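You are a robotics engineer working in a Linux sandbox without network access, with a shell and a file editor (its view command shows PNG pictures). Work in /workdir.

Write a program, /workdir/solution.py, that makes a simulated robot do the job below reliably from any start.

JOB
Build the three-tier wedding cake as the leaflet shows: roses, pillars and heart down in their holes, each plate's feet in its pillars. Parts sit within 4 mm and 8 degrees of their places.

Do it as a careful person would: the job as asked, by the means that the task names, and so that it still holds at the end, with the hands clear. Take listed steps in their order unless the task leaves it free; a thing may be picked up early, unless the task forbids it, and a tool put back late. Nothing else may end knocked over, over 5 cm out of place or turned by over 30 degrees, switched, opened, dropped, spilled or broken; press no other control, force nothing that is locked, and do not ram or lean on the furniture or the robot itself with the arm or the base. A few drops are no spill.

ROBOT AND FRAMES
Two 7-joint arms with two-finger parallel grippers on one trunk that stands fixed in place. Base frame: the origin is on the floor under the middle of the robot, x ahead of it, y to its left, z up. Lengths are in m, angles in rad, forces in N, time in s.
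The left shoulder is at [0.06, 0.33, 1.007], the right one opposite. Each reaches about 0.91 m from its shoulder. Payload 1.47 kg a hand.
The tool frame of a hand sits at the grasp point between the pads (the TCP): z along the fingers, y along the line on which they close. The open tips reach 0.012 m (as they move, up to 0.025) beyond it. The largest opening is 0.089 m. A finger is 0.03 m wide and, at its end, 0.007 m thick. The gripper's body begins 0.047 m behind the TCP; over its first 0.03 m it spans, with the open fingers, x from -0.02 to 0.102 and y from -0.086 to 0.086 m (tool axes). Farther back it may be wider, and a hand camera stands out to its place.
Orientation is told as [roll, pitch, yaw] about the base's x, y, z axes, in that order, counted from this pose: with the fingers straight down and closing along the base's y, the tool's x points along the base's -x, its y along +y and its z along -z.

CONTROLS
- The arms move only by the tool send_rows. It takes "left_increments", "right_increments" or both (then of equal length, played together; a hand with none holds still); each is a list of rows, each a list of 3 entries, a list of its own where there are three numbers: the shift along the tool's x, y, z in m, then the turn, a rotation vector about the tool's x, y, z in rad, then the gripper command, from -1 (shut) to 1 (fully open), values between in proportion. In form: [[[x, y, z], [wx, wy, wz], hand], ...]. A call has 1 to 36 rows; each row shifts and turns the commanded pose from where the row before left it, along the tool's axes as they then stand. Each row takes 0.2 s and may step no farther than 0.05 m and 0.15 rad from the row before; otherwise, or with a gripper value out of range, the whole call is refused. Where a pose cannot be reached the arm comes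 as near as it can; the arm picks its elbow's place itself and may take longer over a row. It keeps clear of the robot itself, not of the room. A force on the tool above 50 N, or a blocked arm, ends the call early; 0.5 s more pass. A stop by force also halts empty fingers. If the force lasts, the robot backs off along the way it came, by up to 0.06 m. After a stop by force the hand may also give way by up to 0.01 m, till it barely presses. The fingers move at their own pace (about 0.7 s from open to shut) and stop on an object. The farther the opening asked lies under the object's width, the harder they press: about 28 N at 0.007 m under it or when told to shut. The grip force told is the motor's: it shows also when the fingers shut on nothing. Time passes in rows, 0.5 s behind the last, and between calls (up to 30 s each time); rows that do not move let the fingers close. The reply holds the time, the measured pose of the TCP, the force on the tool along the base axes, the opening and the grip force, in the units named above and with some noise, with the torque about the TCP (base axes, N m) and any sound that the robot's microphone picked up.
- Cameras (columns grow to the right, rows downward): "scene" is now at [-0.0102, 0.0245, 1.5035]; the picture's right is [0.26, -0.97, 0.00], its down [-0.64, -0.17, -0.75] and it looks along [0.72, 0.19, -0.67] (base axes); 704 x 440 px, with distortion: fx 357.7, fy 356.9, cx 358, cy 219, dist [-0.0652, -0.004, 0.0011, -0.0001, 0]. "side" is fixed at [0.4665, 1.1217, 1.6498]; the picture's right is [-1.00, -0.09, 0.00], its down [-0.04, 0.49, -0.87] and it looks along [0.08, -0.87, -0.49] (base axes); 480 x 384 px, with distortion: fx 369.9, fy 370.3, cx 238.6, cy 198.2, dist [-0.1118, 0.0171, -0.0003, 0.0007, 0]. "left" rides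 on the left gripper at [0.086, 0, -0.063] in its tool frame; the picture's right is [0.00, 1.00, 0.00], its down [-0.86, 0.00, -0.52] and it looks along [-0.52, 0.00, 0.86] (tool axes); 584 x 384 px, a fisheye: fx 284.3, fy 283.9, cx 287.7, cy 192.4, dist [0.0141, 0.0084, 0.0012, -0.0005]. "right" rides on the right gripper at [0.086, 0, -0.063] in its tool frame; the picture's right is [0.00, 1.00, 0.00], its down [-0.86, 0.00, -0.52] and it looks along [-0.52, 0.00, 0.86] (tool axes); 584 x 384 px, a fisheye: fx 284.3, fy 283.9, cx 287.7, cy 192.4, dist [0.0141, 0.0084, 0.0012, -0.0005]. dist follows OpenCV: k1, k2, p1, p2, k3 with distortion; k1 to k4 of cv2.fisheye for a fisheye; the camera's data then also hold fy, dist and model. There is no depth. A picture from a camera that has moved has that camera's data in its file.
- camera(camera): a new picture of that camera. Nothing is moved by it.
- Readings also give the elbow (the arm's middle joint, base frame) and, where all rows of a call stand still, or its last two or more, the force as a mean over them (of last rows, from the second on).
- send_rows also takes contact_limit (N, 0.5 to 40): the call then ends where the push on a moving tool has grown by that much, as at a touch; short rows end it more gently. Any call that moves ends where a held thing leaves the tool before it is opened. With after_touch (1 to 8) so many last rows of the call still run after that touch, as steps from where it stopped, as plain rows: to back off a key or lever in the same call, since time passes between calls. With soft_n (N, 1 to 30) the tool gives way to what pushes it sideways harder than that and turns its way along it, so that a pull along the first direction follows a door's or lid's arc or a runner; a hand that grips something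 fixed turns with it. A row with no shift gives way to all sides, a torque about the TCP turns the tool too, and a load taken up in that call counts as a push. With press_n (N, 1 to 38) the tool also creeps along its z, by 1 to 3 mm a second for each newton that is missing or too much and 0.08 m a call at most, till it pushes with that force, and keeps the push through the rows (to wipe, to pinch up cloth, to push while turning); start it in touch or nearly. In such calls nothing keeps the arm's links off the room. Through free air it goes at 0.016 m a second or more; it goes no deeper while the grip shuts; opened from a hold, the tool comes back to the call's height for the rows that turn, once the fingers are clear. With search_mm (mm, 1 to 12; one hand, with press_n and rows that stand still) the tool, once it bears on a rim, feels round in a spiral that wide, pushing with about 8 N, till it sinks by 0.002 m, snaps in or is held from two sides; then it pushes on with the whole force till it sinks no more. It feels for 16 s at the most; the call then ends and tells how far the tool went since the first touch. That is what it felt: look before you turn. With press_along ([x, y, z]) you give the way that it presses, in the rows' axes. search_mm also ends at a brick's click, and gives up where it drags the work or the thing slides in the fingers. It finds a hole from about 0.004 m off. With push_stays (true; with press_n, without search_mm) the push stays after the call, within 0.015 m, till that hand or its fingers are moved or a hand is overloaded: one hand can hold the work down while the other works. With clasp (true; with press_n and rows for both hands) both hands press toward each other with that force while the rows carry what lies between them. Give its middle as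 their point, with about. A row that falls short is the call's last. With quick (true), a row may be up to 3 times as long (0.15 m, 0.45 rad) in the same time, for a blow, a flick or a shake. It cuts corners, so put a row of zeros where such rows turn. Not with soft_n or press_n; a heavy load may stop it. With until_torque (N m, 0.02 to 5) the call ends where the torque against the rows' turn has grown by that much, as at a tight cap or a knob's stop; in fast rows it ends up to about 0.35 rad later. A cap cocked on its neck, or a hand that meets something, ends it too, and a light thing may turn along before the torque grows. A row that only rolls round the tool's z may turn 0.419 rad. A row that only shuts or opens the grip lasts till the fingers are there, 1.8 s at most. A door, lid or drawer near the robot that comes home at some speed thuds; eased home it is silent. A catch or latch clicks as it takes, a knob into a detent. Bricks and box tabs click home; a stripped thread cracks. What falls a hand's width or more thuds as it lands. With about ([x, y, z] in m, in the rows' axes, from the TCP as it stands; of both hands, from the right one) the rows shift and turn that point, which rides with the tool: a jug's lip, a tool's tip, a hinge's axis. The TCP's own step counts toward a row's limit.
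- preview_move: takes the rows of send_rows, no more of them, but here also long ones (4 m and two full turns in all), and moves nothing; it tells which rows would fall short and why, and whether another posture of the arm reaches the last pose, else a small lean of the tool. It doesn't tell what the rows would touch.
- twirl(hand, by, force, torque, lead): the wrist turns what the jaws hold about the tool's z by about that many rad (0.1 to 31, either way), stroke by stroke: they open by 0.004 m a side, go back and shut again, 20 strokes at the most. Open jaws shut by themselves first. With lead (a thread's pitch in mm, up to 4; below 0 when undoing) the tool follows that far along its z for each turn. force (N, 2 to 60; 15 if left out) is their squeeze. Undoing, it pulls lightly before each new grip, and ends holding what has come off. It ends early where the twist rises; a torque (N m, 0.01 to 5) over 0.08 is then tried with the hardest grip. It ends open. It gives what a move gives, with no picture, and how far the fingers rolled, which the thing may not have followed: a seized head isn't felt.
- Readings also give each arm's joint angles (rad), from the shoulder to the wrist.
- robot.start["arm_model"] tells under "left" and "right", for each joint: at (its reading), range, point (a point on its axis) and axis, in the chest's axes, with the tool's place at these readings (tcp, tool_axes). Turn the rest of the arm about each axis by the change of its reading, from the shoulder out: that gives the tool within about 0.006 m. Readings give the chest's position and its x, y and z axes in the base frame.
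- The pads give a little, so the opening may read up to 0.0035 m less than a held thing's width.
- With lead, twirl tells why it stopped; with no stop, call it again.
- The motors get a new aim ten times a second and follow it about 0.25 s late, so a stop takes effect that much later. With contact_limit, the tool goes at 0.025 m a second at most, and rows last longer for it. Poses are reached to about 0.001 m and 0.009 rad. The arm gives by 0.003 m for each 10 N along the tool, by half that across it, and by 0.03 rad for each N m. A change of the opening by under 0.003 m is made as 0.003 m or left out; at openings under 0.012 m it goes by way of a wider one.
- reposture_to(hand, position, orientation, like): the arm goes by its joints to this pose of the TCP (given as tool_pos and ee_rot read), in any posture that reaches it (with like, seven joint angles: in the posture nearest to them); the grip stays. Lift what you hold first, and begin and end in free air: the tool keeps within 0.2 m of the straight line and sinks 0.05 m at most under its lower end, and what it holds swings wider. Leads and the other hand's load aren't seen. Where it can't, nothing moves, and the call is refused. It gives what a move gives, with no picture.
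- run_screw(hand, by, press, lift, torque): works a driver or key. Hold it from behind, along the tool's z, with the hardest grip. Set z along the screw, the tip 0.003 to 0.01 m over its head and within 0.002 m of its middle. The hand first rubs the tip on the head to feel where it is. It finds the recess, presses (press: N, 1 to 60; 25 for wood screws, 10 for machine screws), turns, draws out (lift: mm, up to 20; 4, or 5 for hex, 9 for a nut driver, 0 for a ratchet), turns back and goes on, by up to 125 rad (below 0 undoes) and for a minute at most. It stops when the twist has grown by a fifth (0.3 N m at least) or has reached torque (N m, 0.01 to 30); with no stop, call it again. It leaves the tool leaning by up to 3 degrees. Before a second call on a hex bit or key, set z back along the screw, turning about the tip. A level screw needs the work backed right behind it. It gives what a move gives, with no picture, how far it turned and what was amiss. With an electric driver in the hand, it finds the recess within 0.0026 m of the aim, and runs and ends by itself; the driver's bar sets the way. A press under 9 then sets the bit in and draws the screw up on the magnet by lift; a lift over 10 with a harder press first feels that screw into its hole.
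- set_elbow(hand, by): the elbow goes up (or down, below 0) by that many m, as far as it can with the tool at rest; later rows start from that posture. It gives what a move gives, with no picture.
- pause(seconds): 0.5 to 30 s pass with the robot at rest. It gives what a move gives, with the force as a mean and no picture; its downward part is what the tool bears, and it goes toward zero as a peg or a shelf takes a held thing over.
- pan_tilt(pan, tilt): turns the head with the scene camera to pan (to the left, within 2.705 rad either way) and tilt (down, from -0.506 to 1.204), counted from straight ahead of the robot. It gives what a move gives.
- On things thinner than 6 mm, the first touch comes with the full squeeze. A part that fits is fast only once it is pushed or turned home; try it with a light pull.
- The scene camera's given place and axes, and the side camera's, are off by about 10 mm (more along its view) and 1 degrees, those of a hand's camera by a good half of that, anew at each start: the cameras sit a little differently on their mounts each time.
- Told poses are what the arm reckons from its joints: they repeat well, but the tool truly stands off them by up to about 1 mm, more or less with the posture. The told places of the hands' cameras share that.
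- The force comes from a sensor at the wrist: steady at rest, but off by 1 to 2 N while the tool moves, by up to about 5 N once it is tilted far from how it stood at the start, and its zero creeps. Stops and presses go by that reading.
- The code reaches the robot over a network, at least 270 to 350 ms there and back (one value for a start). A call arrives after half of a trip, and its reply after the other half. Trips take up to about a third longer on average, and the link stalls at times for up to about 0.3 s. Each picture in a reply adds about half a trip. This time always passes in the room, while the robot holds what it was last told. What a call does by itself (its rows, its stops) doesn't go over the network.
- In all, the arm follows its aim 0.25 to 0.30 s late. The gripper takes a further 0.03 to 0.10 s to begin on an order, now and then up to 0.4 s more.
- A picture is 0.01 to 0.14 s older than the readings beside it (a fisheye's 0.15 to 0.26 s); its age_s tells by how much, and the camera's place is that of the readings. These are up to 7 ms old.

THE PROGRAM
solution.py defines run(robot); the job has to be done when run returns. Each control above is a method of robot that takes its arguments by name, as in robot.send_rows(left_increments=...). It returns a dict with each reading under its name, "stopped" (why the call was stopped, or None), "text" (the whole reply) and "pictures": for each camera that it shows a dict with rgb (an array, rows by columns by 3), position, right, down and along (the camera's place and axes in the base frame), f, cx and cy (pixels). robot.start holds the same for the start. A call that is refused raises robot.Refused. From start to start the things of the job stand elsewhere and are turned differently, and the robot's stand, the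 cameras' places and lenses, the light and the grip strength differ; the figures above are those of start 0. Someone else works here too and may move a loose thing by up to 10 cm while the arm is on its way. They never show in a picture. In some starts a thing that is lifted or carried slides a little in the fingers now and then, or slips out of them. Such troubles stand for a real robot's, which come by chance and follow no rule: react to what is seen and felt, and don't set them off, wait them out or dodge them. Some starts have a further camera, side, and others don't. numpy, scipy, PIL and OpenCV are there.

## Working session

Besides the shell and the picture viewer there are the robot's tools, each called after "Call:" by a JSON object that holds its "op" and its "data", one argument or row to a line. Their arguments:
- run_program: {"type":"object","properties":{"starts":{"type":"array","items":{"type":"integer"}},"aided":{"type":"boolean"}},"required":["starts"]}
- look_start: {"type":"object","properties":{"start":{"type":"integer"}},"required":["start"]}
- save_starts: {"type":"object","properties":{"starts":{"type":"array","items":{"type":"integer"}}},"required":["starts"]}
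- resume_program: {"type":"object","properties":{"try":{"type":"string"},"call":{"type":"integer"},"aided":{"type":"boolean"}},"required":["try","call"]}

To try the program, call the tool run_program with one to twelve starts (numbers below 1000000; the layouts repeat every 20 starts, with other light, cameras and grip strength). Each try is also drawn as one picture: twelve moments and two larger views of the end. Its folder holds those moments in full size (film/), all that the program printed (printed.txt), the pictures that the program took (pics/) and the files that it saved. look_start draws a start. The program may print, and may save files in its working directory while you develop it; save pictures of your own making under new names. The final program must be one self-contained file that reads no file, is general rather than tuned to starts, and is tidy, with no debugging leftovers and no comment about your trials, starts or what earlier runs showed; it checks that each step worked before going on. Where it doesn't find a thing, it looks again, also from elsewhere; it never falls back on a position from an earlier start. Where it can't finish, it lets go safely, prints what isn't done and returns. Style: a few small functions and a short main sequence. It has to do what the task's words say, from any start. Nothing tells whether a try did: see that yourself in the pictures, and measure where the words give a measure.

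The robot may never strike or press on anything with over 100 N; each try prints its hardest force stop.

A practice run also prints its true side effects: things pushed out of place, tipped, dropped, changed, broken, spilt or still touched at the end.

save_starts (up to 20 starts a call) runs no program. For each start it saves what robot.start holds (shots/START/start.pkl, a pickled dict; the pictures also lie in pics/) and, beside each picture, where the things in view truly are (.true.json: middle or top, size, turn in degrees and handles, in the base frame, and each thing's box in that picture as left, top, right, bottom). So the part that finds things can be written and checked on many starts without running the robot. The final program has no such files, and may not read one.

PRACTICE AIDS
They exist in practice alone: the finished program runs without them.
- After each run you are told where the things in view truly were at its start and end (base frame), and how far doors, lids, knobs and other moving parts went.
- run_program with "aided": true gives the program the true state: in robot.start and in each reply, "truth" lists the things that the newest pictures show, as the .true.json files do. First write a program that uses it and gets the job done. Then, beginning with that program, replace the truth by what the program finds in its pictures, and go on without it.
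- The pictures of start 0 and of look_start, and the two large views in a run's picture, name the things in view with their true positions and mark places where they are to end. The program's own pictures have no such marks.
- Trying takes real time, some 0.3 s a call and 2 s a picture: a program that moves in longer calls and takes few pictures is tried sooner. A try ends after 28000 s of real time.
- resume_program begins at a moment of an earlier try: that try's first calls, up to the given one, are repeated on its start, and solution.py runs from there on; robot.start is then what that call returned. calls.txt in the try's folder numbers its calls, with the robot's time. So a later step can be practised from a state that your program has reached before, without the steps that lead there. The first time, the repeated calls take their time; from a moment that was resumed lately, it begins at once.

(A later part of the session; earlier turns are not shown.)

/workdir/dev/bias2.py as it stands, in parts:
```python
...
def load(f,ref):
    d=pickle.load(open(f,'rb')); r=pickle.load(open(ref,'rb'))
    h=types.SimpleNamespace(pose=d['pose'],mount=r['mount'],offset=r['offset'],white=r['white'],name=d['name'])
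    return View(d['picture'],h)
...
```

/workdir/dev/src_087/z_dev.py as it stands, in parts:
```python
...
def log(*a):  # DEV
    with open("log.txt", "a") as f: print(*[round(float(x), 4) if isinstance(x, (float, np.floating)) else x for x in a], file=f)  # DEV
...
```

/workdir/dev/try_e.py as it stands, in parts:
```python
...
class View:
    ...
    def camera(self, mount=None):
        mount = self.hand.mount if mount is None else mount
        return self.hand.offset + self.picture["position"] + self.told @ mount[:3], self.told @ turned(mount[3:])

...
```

View /workdir/runs/088_start186240/film.png

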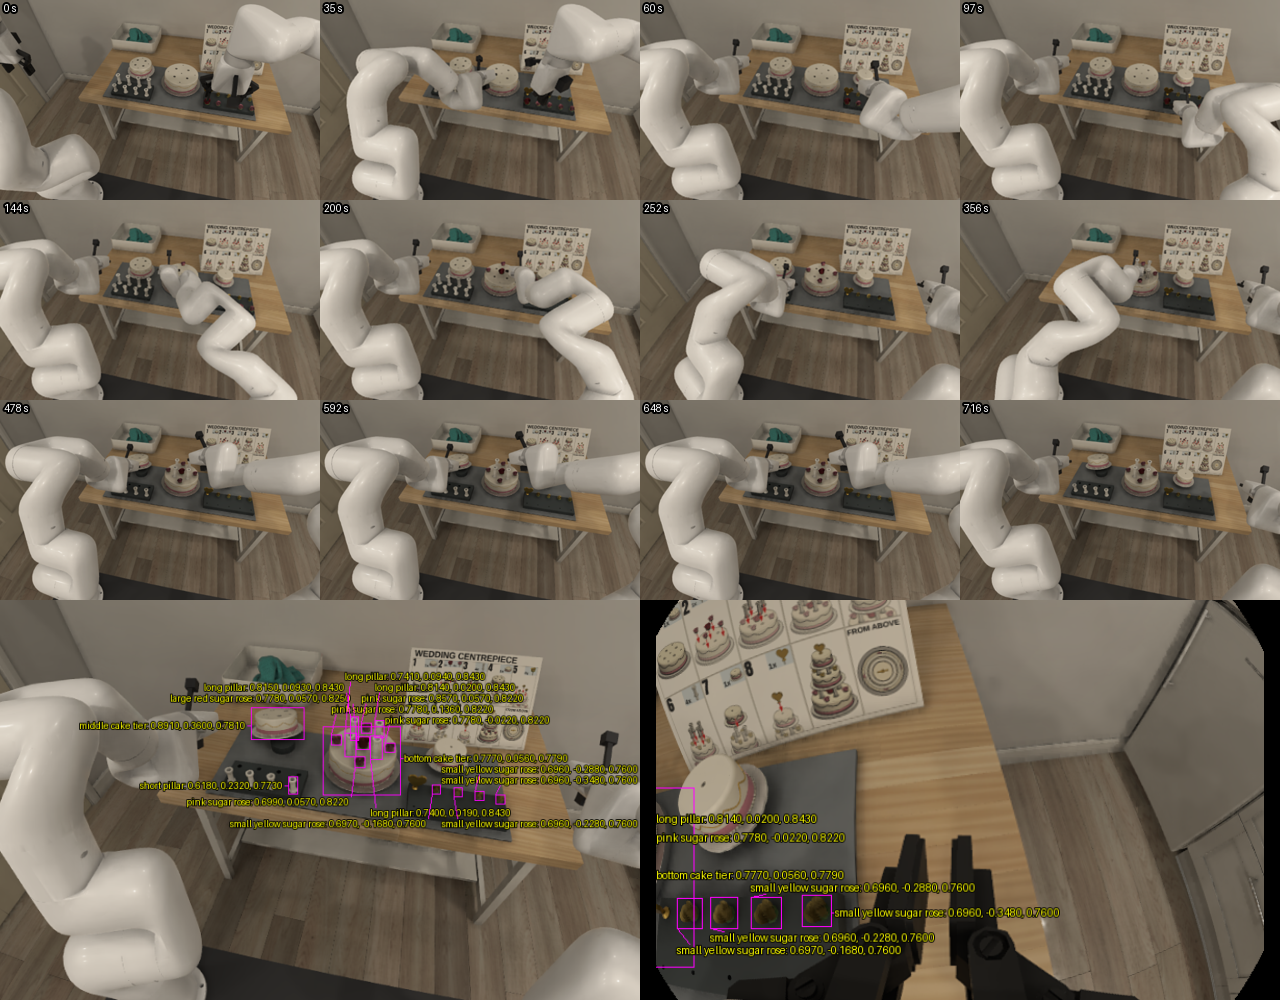

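```bash
cd /workdir; grep -n " 40[0-9]\.[0-9] s\| 41[01]\.[0-9] s" runs/088_start186240/calls.txt | tr '\n' ';'; cat > solution.py <<'E'
import numpy as np
from scipy.spatial.transform import Rotation
def run(robot):
    r = robot.start
    axes = Rotation.from_euler("xyz", r["left_ee_rot"]).as_matrix() @ np.diag([-1.0, 1, -1])
    for k in range(2):
        for t in robot.camera(camera="left")["truth"]:
            if "middle" in t["name"]: print(t["centre"], t["yaw"], t.get("tilt"), "in tool", (1e3 * axes.T @ (np.array(t["centre"]) - r["left_tool_pos"])).round(1), r["left_finger_gap"], r["left_moment"], r["left_grasp_force"])
        break
E
python - <<'E'
import glob,re,numpy as np
for kind in ('mid','top'):
    H=[]
    for f in sorted(glob.glob('/workdir/runs/0[5-8]*/log.txt')):
        cur=None; first=True
        for l in open(f):
            if l.startswith('=== tier'): cur=l[9:12]; first=True
            if l.startswith('  held') and cur==kind and first:
                H.append([float(x) for x in re.findall(r'\[([^\]]*)\]',l)[0].split()]); first=False
    H=np.array(H); R={'mid':85,'top':65}[kind]
    # deepest point of the pad (x from -15 to 15, z up to 24.3) inside the plate's rim
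    d=R-np.hypot(H[:,0]+15,np.maximum(H[:,2]-24.3,0))
    print(kind,len(H),'x',np.percentile(H[:,0],[0,10,50,90,100]),'z',np.percentile(H[:,2],[0,10,50,90,100]),'depth',np.percentile(d,[0,10,50,90,100]).round(1))
E
```

```text
245:245 400.2 s send_rows;246:246 401.9 s send_rows;247:247 403.7 s send_rows;248:248 406.4 s send_rows;249:249 407.6 s send_rows;250:250 409.4 s send_rows;251:251 411.6 s send_rows;252:252 411.9 s camera;mid 48 x [-78.6  -77.4  -74.7  -72.07 -71.4 ] z [57.8  59.88 64.7  69.73 74.8 ] depth [ 9.3 11.5 12.9 14.2 15. ]
top 65 x [-73.4  -70.12 -60.1  -55.64 -51.9 ] z [34.   35.18 51.3  59.1  67.4 ] depth [ 1.   6.7 10.9 14.  15.8]
```

Call:
{"op": "resume_program", "data": {
  "try": "088_start186240",
  "call": 247,
  "aided": true
}}

```text
start 186240: the program ran to its end; ended at 404 s after 1 calls; force stops 0; side effects: tier middle is still touched; picture: runs/089_start186240/film.png
truly, at the start (base frame, m): bottom cake tier middle [0.777, 0.056, 0.779], turned -90.0 degrees; pink sugar rose middle [0.626, -0.348, 0.762], turned -90.0 degrees; pink sugar rose middle [0.626, -0.288, 0.762], turned -90.0 degrees; pink sugar rose middle [0.626, -0.228, 0.762], turned -90.0 degrees; pink sugar rose middle [0.627, -0.168, 0.762], turned -90.0 degrees; large red sugar rose middle [0.627, -0.108, 0.765], turned -90.0 degrees; long pillar middle [0.683, 0.232, 0.783], turned -90.0 degrees; long pillar middle [0.683, 0.294, 0.783], turned -90.0 degrees; long pillar middle [0.683, 0.356, 0.783], turned -90.0 degrees; long pillar middle [0.683, 0.418, 0.783], turned -90.0 degrees; middle cake tier middle [0.823, 0.321, 0.79], turned -90.0 degrees; small yellow sugar rose middle [0.696, -0.348, 0.76], turned -90.0 degrees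; small yellow sugar rose middle [0.696, -0.288, 0.76], turned -90.0 degrees; small yellow sugar rose middle [0.696, -0.228, 0.76], turned -90.0 degrees; small yellow sugar rose middle [0.697, -0.168, 0.76], turned -90.0 degrees; short pillar middle [0.618, 0.232, 0.773], turned -90.0 degrees
truly, at the end (base frame, m): bottom cake tier middle [0.777, 0.056, 0.779], turned -90.0 degrees; pink sugar rose middle [0.699, 0.057, 0.822], turned -90.0 degrees; pink sugar rose middle [0.778, -0.022, 0.822], turned -91.0 degrees; pink sugar rose middle [0.778, 0.136, 0.822], turned -93.0 degrees; pink sugar rose middle [0.857, 0.057, 0.822], turned -93.0 degrees; large red sugar rose middle [0.778, 0.057, 0.825], turned -90.0 degrees; long pillar middle [0.814, 0.02, 0.843], turned -114.0 degrees; long pillar middle [0.815, 0.093, 0.843], turned -90.0 degrees; long pillar middle [0.74, 0.019, 0.843], turned -90.0 degrees; long pillar middle [0.741, 0.094, 0.843], turned -91.0 degrees; middle cake tier middle [0.826, 0.259, 0.833], turned -83.0 degrees; small yellow sugar rose middle [0.696, -0.348, 0.76], turned -90.0 degrees; small yellow sugar rose middle [0.696, -0.288, 0.76], turned -90.0 degrees; small yellow sugar rose middle [0.696, -0.228, 0.76], turned -90.0 degrees; small yellow sugar rose middle [0.697, -0.168, 0.76], turned -90.0 degrees; short pillar middle [0.618, 0.232, 0.773], turned -90.0 degrees
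[0.826, 0.259, 0.834] -83.0 4 in tool [-81.8  18.3  68.5] 0.0044 [0.16, -0.15, -0.17] 26.4
```

```bash
cd /workdir; awk '/^=== tier mid/{p=1} /^=== peg/{p=0} p' runs/076_start186240/log.txt | grep picture | head -6 | tr '\n' ' '; cat > dev/pk.py <<'E'
import sys,pickle,numpy as np,cv2
items=sys.argv[2:]; x0,y0,x1,y1,z=map(int,sys.argv[1].split(','))
T=[]
for it in items:
    run,n=it.split(':')
    im=pickle.load(open('/workdir/runs/%s/v%03d.pkl'%(run,int(n)),'rb'))['picture']['rgb'][y0:y1,x0:x1,::-1]
    im=np.clip(im*(235/np.percentile(im,99.5)),0,255).astype(np.uint8)
    im=cv2.resize(im,None,fx=z/10,fy=z/10,interpolation=cv2.INTER_CUBIC); cv2.putText(im,run[:3]+':'+n,(4,18),0,0.6,(0,255,255),2); T.append(im)
c=3
while len(T)%c: T.append(T[0]*0)
cv2.imwrite('/workdir/dev/m.png',np.vstack([np.hstack(T[i:i+c]) for i in range(0,len(T),c)]))
E
n=$(awk '/^=== tier mid/{p=1} p' runs/076_start186240/log.txt | grep "picture" | sed -n 3p | awk '{print $2}'); python dev/pk.py 150,170,400,384,20 088_start186240:57 088_start186240:58 088_start186240:59 076_start186240:$n 076_start186240:$((n+1)) 076_start186240:$((n+2)); sed -n 138,200p src/e_tier.py
```

```text
   picture 64 right    picture 65 left    picture 66 left    picture 67 left    picture 68 left    picture 69 left     """Slides the tipped tier over its riser's edge till it leans on the mat."""
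    rim.lean, rim.steep, rim.gap = np.arcsin(0.024 / rim.kind.plate), radians(3), 0.012
    slide = rim.span - 2 * rim.kind.plate + RISER_HEIGHT / np.sin(rim.lean)
    rim.slide = slide / 2
    hand.move(rim.pose(rim.lean - radians(1.5)), **SLOWLY)
    rim.slide = slide


def let_rest(hand, rim):
    """Lets go of the leaning tier, with the strain taken off its plate first."""
    hand.move(rim.pose(rim.lean, 0.002), **SLOWLY)
    hand.release(rim.gap)


def deepen_bite(hand, rim):
    """Takes the leaning tier's rim again over its whole width, till a trial lift leaves it firm."""
    for push in 0.095 * rim.kind.plate + np.array([0.0, 0.003, 0.006]):
        let_rest(hand, rim)
        hand.look()  # DEV
        poses, grips = [], [(rim.push, rim.swing, rim.bite), (push, radians(12), rim.BITE)]
        for rim.push, rim.swing, rim.bite in np.linspace(*grips, 4):
            poses.append(rim.around())
        hand.move(*poses, step=0.002, turn=0.025)
        hand.look()  # DEV
        hand.opening = 0.0
        hand.move(rim.pose(rim.lean))
        if not -0.00035 < hand.gap - PLATE_THICKNESS < 0.0007:
            raise Trouble(f"the {rim.kind.name}'s rim does not lie flat between the fingers")
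        hand.move(rim.pose(rim.lean / 2, 0.02), **SLOWLY)
        log("NOTE bite", push, hand.gap) if push > 0.096 * rim.kind.plate or hand.gap > 0.0042 else None  # DEV
        if hand.gap < 0.0044:
            return


def check_hold(hand, kind):
    """A plate that sags spreads the fingers, and one that is lost lets them shut."""
    if not 0.002 < hand.gap < 0.0052:
        hand.look()  # DEV
        raise Trouble(f"the {kind.name} is not held firmly")


def lift_tier(hand, tier, rim):
    """Pinches the rim and lifts the tier level. Returns where it is likely to be then."""
    kind, tier.handled = tier.kind, True
    hand.set_gap(0.0)
    tip_tier(hand, rim)
    if kind is MIDDLE or rim.bite < rim.BITE:  # the first pinch is too small for the weight
        lean_tier(hand, rim)
        deepen_bite(hand, rim)
    hand.move(rim.pose(rise=LIFT), **SLOWLY)
    check_hold(hand, kind)
    plate = tier.at + (rim.slide + rim.push + 0.008) * rim.inward + (LIFT - kind.height) * UP
    outline = box_points((-kind.plate, kind.plate), (-kind.plate, kind.plate), (-FOOT_LENGTH, 0.0))
    outline = plate + outline[norm(outline[:, :2], axis=1) < kind.plate + 0.005]
    hand.load, hand.load_points = tier, (outline - hand.place) @ hand.axes
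    return Tier(kind, plate + kind.height * UP, tier.yaw + hand.side * radians(6))


def put_back(hand, rim):
    """Rests the tier on its riser again, if the fingers still have it, and draws them out."""
    hand.set_gap(0.0)
    if hand.gap > 0.002:
        if hand.load:
```

View /workdir/dev/m.png

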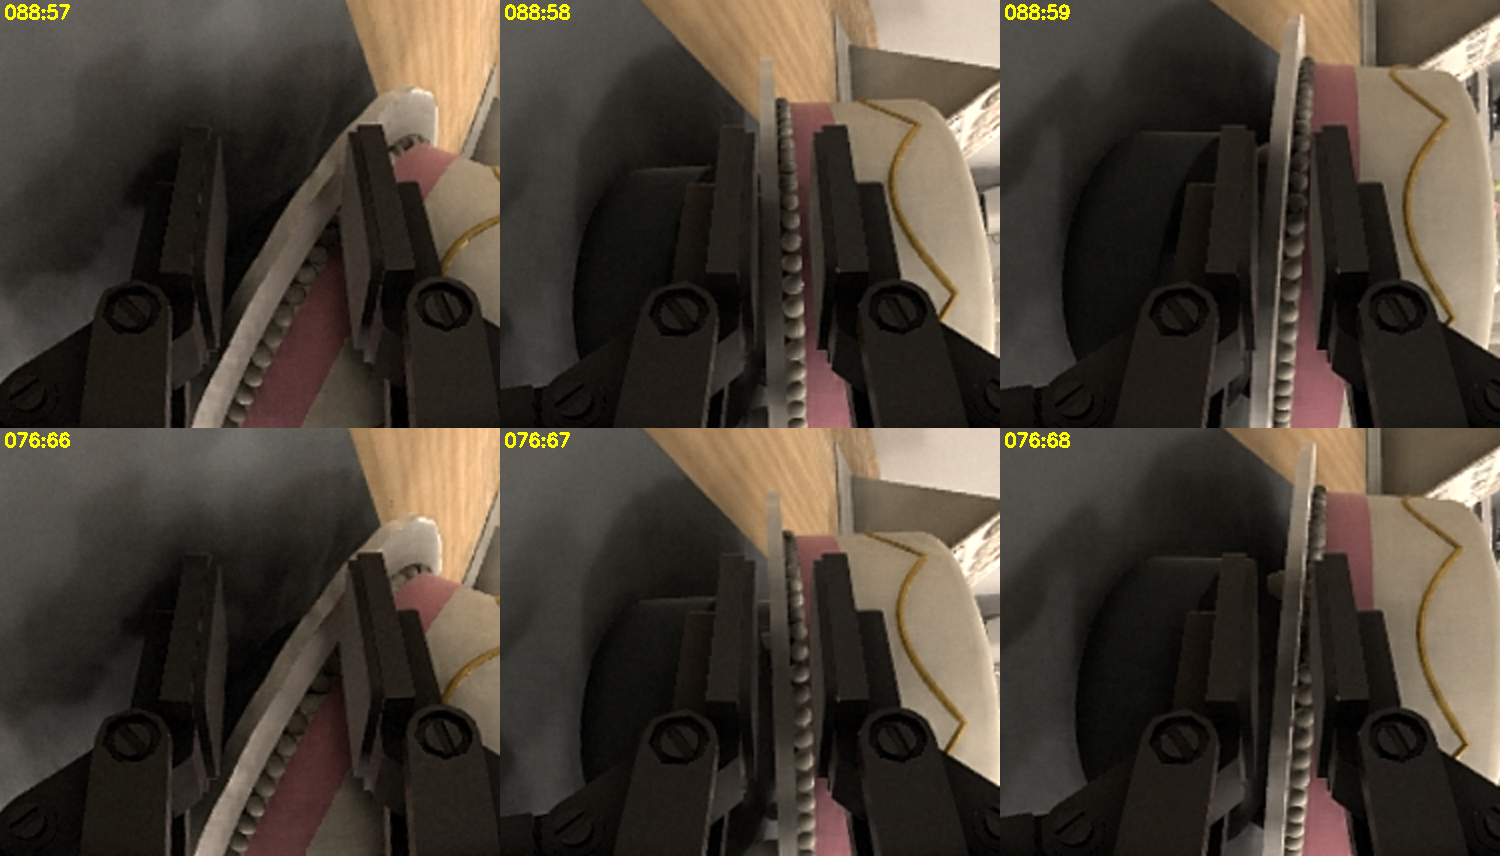

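```bash
cd /workdir && ./mk.sh final && md5sum solution.py dev/try_e.py dev/final_d.py dev/final_c.py && wc -l src/*.py && cat mk.sh && cat src/a_model.py src/b_hand.py
```

```text
1323 solution.py
1f7623bf29db183d1cc75d8d86e2faa2  solution.py
1f7623bf29db183d1cc75d8d86e2faa2  dev/try_e.py
4baeab2d321f38e74ebf4f8bc0eae8a9  dev/final_d.py
370e00a2d2fa36467f5d4ae2a41d680f  dev/final_c.py
   156 src/a_model.py
   252 src/b_hand.py
   323 src/c_sight.py
   297 src/d_work.py
   335 src/e_tier.py
    67 src/x1.py
    11 src/x10.py
    17 src/x11.py
    15 src/x12.py
    18 src/x13.py
    21 src/x14.py
    20 src/x15.py
    12 src/x16.py
    14 src/x17.py
     1 src/x18.py
     6 src/x19.py
    45 src/x2.py
    36 src/x20.py
     6 src/x21.py
     7 src/x22.py
     5 src/x23.py
    85 src/x3.py
    85 src/x4.py
    13 src/x5.py
    12 src/x6.py
    23 src/x7.py
    16 src/x8.py
    27 src/x9.py
    40 src/z_dev.py
  1965 total
#!/bin/bash
# mk.sh [final|extra.py]
cd /workdir/src
if [ "$1" = final ]; then cat [a-y]_*.py | grep -v '# DEV$' > ../solution.py; else cat [a-z]_*.py $1 > ../solution.py; fi
cd ..; python -c "import solution"; wc -l solution.py
"""Builds the three-tier wedding cake of the leaflet with two arms and their hand cameras."""
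from collections import namedtuple
from contextlib import suppress
from itertools import combinations, permutations, product

import cv2
import numpy as np
from numpy import radians
from numpy.linalg import norm
from scipy.optimize import least_squares
from scipy.spatial.transform import Rotation

# ---------------------------------------------------------------- the kit

# A peg is anything that stands in a hole. Its heights count from the surface it stands on.
PegKind = namedtuple("PegKind", "name count radius height pin grip colour")
RED = PegKind("red rose", 1, 0.021, 0.028, 0.020, 0.031, "red")
PINK = PegKind("pink rose", 4, 0.016, 0.021, 0.020, 0.029, "pink")
YELLOW = PegKind("yellow rose", 4, 0.0135, 0.017, 0.020, 0.029, "gold")
LONG = PegKind("long pillar", 4, 0.013, 0.066, 0.022, 0.056, "white")
SHORT = PegKind("short pillar", 4, 0.012, 0.046, 0.022, 0.036, "white")
HEART = PegKind("heart", 1, 0.025, 0.054, 0.020, 0.046, "gold")
PEG_KINDS = RED, PINK, YELLOW, HEART, LONG, SHORT

# Radii of the plate, the cake, the rings of rose holes and pillar holes, and the riser it waits on.
TierKind = namedtuple("TierKind", "name height plate cake roses pillars riser centre_hole")
BOTTOM = TierKind("bottom tier", 0.083, 0.120, 0.100, 0.079, 0.052, None, True)
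MIDDLE = TierKind("middle tier", 0.060, 0.085, 0.068, 0.052, 0.036, 0.040, False)
TOP = TierKind("top tier", 0.056, 0.065, 0.048, None, None, 0.026, True)

HOLDER_HEIGHT = 0.023
RISER_HEIGHT = 0.025
PLATE_THICKNESS = 0.004
FOOT_LENGTH = 0.006
SOCKET_RADIUS = 0.007
ROSE_BULGE = np.array([0.0, 0.1, 0.0])  # a bloom's outline is lopsided by this share of its radius
USUAL_WORK_HEIGHT = 0.82  # only starts the search; the true height is measured

UP = np.array([0.0, 0.0, 1.0])
FINGERS_DOWN = np.diag([-1.0, 1.0, -1.0])


class Trouble(Exception):
    """A step did not work."""


def turned(vector):
    return Rotation.from_rotvec(vector).as_matrix()


def turn_of(matrix):
    return Rotation.from_matrix(matrix).as_rotvec()


def level(angle):
    """The level unit vector at this angle from the base's x."""
    return np.array([np.cos(angle), np.sin(angle), 0.0])


def bearing(vector):
    return np.arctan2(vector[1], vector[0])


def nearest_turn(angle, period, near=0.0):
    return near + (angle - near + period / 2) % period - period / 2


def aim(heading, tilt, roll=0.0):
    """Tool axes with the fingers `tilt` from straight down; without roll the camera is on top."""
    ahead = level(heading)
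    z = np.sin(tilt) * ahead - np.cos(tilt) * UP
    y = np.cross(ahead, UP)
    return np.column_stack([np.cross(y, z), y, z]) @ turned([0, 0, roll])


class Peg:
    """A peg that waits in its holder."""

    def __init__(self, kind, at):
        self.kind, self.at, self.yaw = kind, np.array(at, float), 0.0


class Tier:
    """`at` is the middle of the cake's top, `axes` its orientation, `pegs` what is in which hole."""

    def __init__(self, kind, at, yaw):
        self.kind, self.at, self.axes = kind, np.array(at, float), turned(yaw * UP)
        self.pegs, self.placed, self.handled = {}, kind is BOTTOM, False

    def settle(self, seen):
        """Takes over the place and the yaw of a measured copy."""
        self.at, self.axes = seen.at, turned(seen.yaw * UP)

    @property
    def yaw(self):
        return bearing(self.axes[:, 0])

    def ring(self, radius, phase):
        if radius is None:
            return []
        return [self.at + self.axes @ level(phase + i * np.pi / 2) * radius for i in range(4)]

    def rose_holes(self):
        return [self.at] * self.kind.centre_hole + self.ring(self.kind.roses, 0.0)

    def pillar_holes(self):
        return self.ring(self.kind.pillars, np.pi / 4)

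    def holes(self):
        """The places of all holes, and which of them are the wide ones."""
        narrow, wide = self.rose_holes(), self.pillar_holes()
        return np.array(narrow + wide), np.arange(len(narrow + wide)) >= len(narrow)


class Scene:
    """What is known about the table: tiers, pegs and their stands."""

    def __init__(self):
        self.tiers, self.pegs, self.stands = {}, [], []
        self.mat = USUAL_WORK_HEIGHT - BOTTOM.height
        self.unconfirmed = None  # hand, kind, hole and tool axes of a peg that is let go but not yet seen in place

    def is_placed(self, kind):
        return kind in self.tiers and self.tiers[kind].placed

    def is_untouched(self, kind):
        return kind not in self.tiers or not self.tiers[kind].handled

    def left_over(self, kind):
        """How many pegs of this kind are not in the cake yet."""
        return kind.count - sum(list(tier.pegs.values()).count(kind) for tier in self.tiers.values())

    def columns(self, without=None):
        """Everything as upright cylinders, the mat first: rows of x, y, radius, top."""
        rows = [(0.0, 0.0, 9.0, self.mat)] + self.stands
        for tier in self.tiers.values():
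            if tier is not without:
                x, y, z = tier.at
                rows.append((x, y, tier.kind.cake, z))
                rows.append((x, y, tier.kind.plate, z - tier.kind.height + 0.008))
                if tier.handled and not tier.placed:  # it may lean on any side of its riser
                    rows.append((x, y, tier.kind.plate + 0.04, z + 0.02))
                holes = tier.holes()[0]
                rows += [(*holes[number][:2], kind.radius, z + kind.height) for number, kind in tier.pegs.items()]
        rows += [(*peg.at[:2], peg.kind.radius, peg.at[2] + peg.kind.height)
                 for peg in self.pegs if peg is not without]
        return np.array(rows)

    def gaps(self, points, without=None):
        """How far these points stay from each thing."""
        columns = self.columns(without)
        aside = np.hypot(points[:, :1] - columns[:, 0], points[:, 1:2] - columns[:, 1]) - columns[:, 2]
        above = points[:, 2:] - columns[:, 3]
        return np.maximum(aside, above).min(axis=0)


# ---------------------------------------------------------------- the hands

CAMERA_AT = np.array([0.086, 0.0, -0.063])
FINGER_HALF_WIDTH = 0.015
JOINT_STRIDES = (0.6, 0.7), (0.1, 0.2), (0.04, 0.1)  # shorter moves by the joints keep nearer to the straight way


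def tip_length(gap):
    """How far the fingertips reach beyond the TCP."""
    return np.interp(gap, [0.0, 0.03, 0.06, 0.089], [0.024, 0.0245, 0.0205, 0.012])


def box_points(*spans):
    axes = [np.linspace(a, b, int(abs(b - a) / 0.014) + 2) for a, b in spans]
    return np.stack(np.meshgrid(*axes), axis=-1).reshape(-1, 3)


def gripper_points(gap):
    """Points that fill the gripper, its camera and the wrist, in the tool frame."""
    tip, pad, width = tip_length(gap), gap / 2, (-FINGER_HALF_WIDTH, FINGER_HALF_WIDTH)
    half = np.vstack([
        box_points(width, (pad, pad + 0.007), (tip - 0.013, tip)),
        box_points(width, (pad, pad + 0.015), (tip - 0.032, tip - 0.013)),
        box_points(width, (pad, pad + 0.030), (tip - 0.055, tip - 0.034)),
        box_points(width, (0.0, 0.056 + 0.34 * gap), (-0.056, -0.042)),
        box_points((-0.020, 0.020), (0.0, 0.052), (-0.077, -0.047)),
        box_points((-0.038, 0.038), (0.0, 0.045), (-0.230, -0.080)),
        box_points((-0.062, -0.038), (0.0, 0.018), (-0.120, -0.082)),
        box_points((0.040, 0.105), (0.0, 0.020), (-0.085, -0.050))])
    return np.vstack([half, half * [1, -1, 1]])


class Arm:
    """The kinematics of one arm."""

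    PULL = np.array([0.2, 0.2, 0.2, 0.2, 1.0, 0.2, 0.2])  # toward the liked posture; the forearm's roll matters most

    def __init__(self, start, name):
        model = start["arm_model"][name]
        chest, origin = np.array(start["chest axes"]).T, np.array(start["chest position"])
        self.side = 1 if name == "left" else -1
        self.zero, self.limits = np.array(model["at"]), np.array(model["range"])
        self.points = np.array(model["point"]) @ chest.T + origin
        self.axes = np.array(model["axis"]) @ chest.T
        self.axes /= norm(self.axes, axis=1, keepdims=True)
        self.tcp, self.tool = chest @ model["tcp"] + origin, chest @ np.array(model["tool_axes"]).T
        self.shoulder = self.points[0]

    def forward(self, joints):
        """The tool's place and axes, and the Jacobian."""
        rotation, shift, points, axes = np.eye(3), np.zeros(3), [], []
        steps = turned(self.axes * (joints - self.zero)[:, None])
        for point, axis, step in zip(self.points, self.axes, steps):
            points.append(rotation @ point + shift)
            axes.append(rotation @ axis)
            shift, rotation = shift + rotation @ (point - step @ point), rotation @ step
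        tcp, axes = rotation @ self.tcp + shift, np.array(axes)
        return tcp, rotation @ self.tool, np.vstack([np.cross(axes, tcp - points).T, 0.3 * axes.T])

    def posture(self, place, axes, like=None):
        """Joint angles for a pose, by default with the elbow up, or None where it is out of easy reach."""
        roll = 0.8 * abs(axes[2, 1])  # with one finger over the other, this keeps the wrist's motor off the table
        elbow_up = [-self.side * bearing(place - self.shoulder), 0.6, 0, 2.0, roll, -0.3, 0]
        liked = np.array(elbow_up if like is None else like)
        joints = liked.copy()
        for step in range(70):
            tcp, tool, jacobian = self.forward(joints)
            error = np.r_[place - tcp, 0.3 * turn_of(axes @ tool.T)]
            inverse = jacobian.T @ np.linalg.inv(jacobian @ jacobian.T + 1e-4 * np.eye(6))
            change = inverse @ error
            if step < 40:
                change += (np.eye(7) - inverse @ jacobian) @ (self.PULL * (liked - joints))
            elif norm(error) < 1e-4:
                return joints if joints[3] > 0.75 or like is not None else None
            change *= 0.3 / max(0.3, abs(change).max())
            joints = np.clip(joints + change, self.limits[:, 0] + 0.05, self.limits[:, 1] - 0.05)
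        return None


def between(first, second, step, turn):
    """Poses along the straight way from one pose to another, the last one included."""
    shift, twist = second[0] - first[0], turn_of(first[1].T @ second[1])
    count = int(max(norm(shift) / step, norm(twist) / turn)) + 1
    return [(first[0] + shift * part, first[1] @ turned(twist * part))
            for part in np.arange(1, count + 1) / count]


class Hand:
    """One arm with its gripper and camera. A pose is a pair of place and axes."""

    def __init__(self, robot, name, scene):
        self.robot, self.name, self.scene = robot, name, scene
        self.arm = Arm(robot.start, name)
        self.side = self.arm.side
        self.mount = np.zeros(6)  # the camera's shift and turn from where it is told to be
        self.offset = np.zeros(3)  # brings this arm's readings into the scene's frame
        self.white = np.zeros(3)  # the colour of icing in this camera
        self.calibrated = False
        self.load, self.load_points = None, np.zeros((0, 3))
        self.read(robot.start)
        self.goal, self.opening = self.pose, self.gap

    def read(self, reply):
        self.axes = Rotation.from_euler("xyz", reply[self.name + "_ee_rot"]).as_matrix() @ FINGERS_DOWN
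        self.place = self.offset + reply[self.name + "_tool_pos"]
        self.pose = self.place, self.axes
        self.gap = reply[self.name + "_finger_gap"]
        self.force = np.array(reply[self.name + "_force"])
        self.joints = np.array(reply[self.name + "_joint angles"])
        self.reply = reply  # DEV

    def follow(self, poses, **options):
        """Plays one row for each pose. Returns why the arm stopped early, if it did."""
        grip = float(np.clip(self.opening / 0.0445 - 1, -1, 1))
        for first in range(0, len(poses), 36):
            rows, begun = [], self.goal[0]
            for place, axes in poses[first:first + 36]:
                was_at, was = self.goal
                rows.append([(was.T @ (place - was_at)).tolist(), turn_of(was.T @ axes).tolist(), grip])
                self.goal = place, axes
            reply = self.robot.send_rows(**{self.name + "_increments": rows}, **options)
            self.read(reply)
            log(self.name, "rows", len(rows), "at", self.place, "err", (self.place - self.goal[0]) * 1e3, "q", self.joints.round(2), "F", self.force, "gap", self.gap, "t", reply["clock"], "G", reply[self.name + "_grasp_force"], reply["stopped"] or "")  # DEV
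            if reply["stopped"] and "row's line" in reply["stopped"]:
                line = self.goal[0] - begun
                self.goal = begun + line * (line @ (self.place - begun)) / (line @ line), self.goal[1]
            elif reply["stopped"]:
                self.goal = self.pose
            if reply["stopped"]:
                return reply["stopped"]
        return None

    def move(self, *poses, step=0.035, turn=0.12):
        """Goes straight from pose to pose and checks that it arrived."""
        way = [row for pair in zip((self.goal,) + poses, poses) for row in between(*pair, step, turn)]
        stopped = self.follow(way)
        if stopped or norm(self.place - poses[-1][0]) > 0.008:
            self.goal = self.pose
            raise Trouble(f"the {self.name} arm did not arrive ({stopped or 'out of reach'})")
        place, axes = self.goal  # rows are relative, so the goal is drawn to the readings lest it drift
        self.goal = (place + self.place) / 2, axes @ turned(turn_of(axes.T @ self.axes) / 2)

    def raised(self, height):
        return self.goal[0] + height * UP, self.goal[1]

    def set_gap(self, opening):
        if opening != self.opening:
            self.opening = opening
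            self.follow([self.goal])

    def release(self, opening):
        self.load, self.load_points = None, np.zeros((0, 3))
        self.set_gap(opening)

    def reposture(self, place, axes):
        """Goes to a pose by the joints, into the elbow-up posture."""
        joints = self.arm.posture(place, axes)
        if joints is None:
            raise Trouble(f"the {self.name} arm cannot reach there")
        angles = Rotation.from_matrix(axes @ FINGERS_DOWN).as_euler("xyz")
        reply = self.robot.reposture_to(hand=self.name, position=(place - self.offset).tolist(),
                                        orientation=angles.tolist(), like=joints.tolist())
        self.read(reply)
        self.goal = (place, axes) if norm(self.place - place) < 0.003 else self.pose
        log(self.name, "reposture", self.place, "err", (self.place - place) * 1e3, "q", self.joints.round(2), "dq", abs(self.joints - joints).max().round(2), "gap", self.gap, "t", self.reply["clock"], self.reply["stopped"] or "")  # DEV
        if reply["stopped"]:
            raise Trouble(f"the {self.name} arm was stopped ({reply['stopped']})")

    def gaps(self, pose, opening, without=None):
        points = np.vstack([gripper_points(opening), self.load_points])
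        return self.scene.gaps(pose[0] + points @ pose[1].T, without or self.load)

    def swept(self, first, second, stride):
        """The poses on a way by the joints, or None where it leaves the arm's reach."""
        stops = [self.arm.posture(*first, like=self.joints)]
        stops += [self.arm.posture(*pose) for pose in between(first, second, *stride)]
        if any(joints is None for joints in stops):
            return None
        return [self.arm.forward(joints)[:2] for a, b in zip(stops, stops[1:])
                for joints in np.linspace(a, b, int(abs(b - a).max() / 0.04) + 2)]

    def route(self, target, stride=None):
        """The lowest pair of poses over here and over the target between which the way is clear.

        The way is straight or, with a stride, one by the joints.
        """
        opening = max(self.opening, self.gap)
        room = 0.035 if isinstance(self.load, Tier) else 0.015  # a tier may sag in the fingers
        wanted = np.minimum(room, np.minimum(*(self.gaps(p, opening) for p in (self.goal, target))) - 0.003)
        low, best = min(self.goal[0][2], target[0][2]), (np.inf, [self.goal, target])
        ways = [[self.goal, target]] + [
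            [(np.r_[place[:2] - back * level(bearing(axes[:, 2]))[:2], max(place[2], low + rise)], axes)
             for place, axes in (self.goal, target)]
            for rise, back in product(np.arange(0.03, 0.45, 0.035), (0.0, 0.06) if stride else (0.0,))]
        for first, second in ways:
            middle = self.swept(first, second, stride) if stride else between(first, second, 0.015, 0.1)
            if middle:
                poses = between(self.goal, first, 0.015, 1) + middle + between(second, target, 0.015, 1)
                shortfall = max((wanted - self.gaps(pose, opening)).max() for pose in poses)
                if shortfall <= 0:
                    return first, second
                best = min(best, (shortfall, [first, second]), key=lambda option: option[0])
        log("route falls short by", best[0])  # DEV
        return best[1]

    def travel(self, target):
        """Goes to a pose by the joints, so that the wrist never turns over on the way."""
        for stride in JOINT_STRIDES:
            first, second = self.route(target, stride)
            if norm(first[0] - self.goal[0]) > 0.001:
                self.move(first)
            with suppress(self.robot.Refused):
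                for pose in between(first, second, *stride):
                    self.reposture(*pose)
                break
            log("REFUSED reposture", stride)  # DEV
        else:
            self.carry(target)
        self.move(target)  # even where nothing is left to go, this lets the arm stop swaying

    def carry(self, target):
        """Goes to a pose slowly and without tilting what it holds."""
        self.move(*self.route(target), target, step=0.015, turn=0.05)

    def unfold(self):
        """Rolls the wrist to the middle of its range: the camera comes to the front."""
        self.move((self.goal[0], turned(-self.joints[6] * self.arm.axes[6]) @ self.goal[1]))

    def rest(self, back_out=0.0):
        """Goes to its own side of the table, clear of everything."""
        place = np.array([0.66, 0.47 * self.side, self.scene.mat + 0.2])
        if norm(self.place - place) > 0.02:
            if back_out:
                self.move((self.goal[0] - back_out * self.axes[:, 2], self.goal[1]), step=0.01)
            self.travel((place, aim(radians(10) * self.side, radians(60))))

    def heading_to(self, place):
        return bearing(place - self.arm.shoulder)

    def look(self):
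        view = View(self.robot.camera(camera=self.name)["pictures"][self.name], self)
        keep(self, view)  # DEV
        return view


def facing(target, axes, distance, up=10, aside=0):
    """The pose that shows a target so many degrees above and beside the camera's axis."""
    pitch = radians(up) - np.arctan2(0.52, 0.86)
    ray = np.array([np.sin(pitch), np.tan(radians(aside)), np.cos(pitch)])
    return target - axes @ (CAMERA_AT + distance * ray / norm(ray)), axes
```

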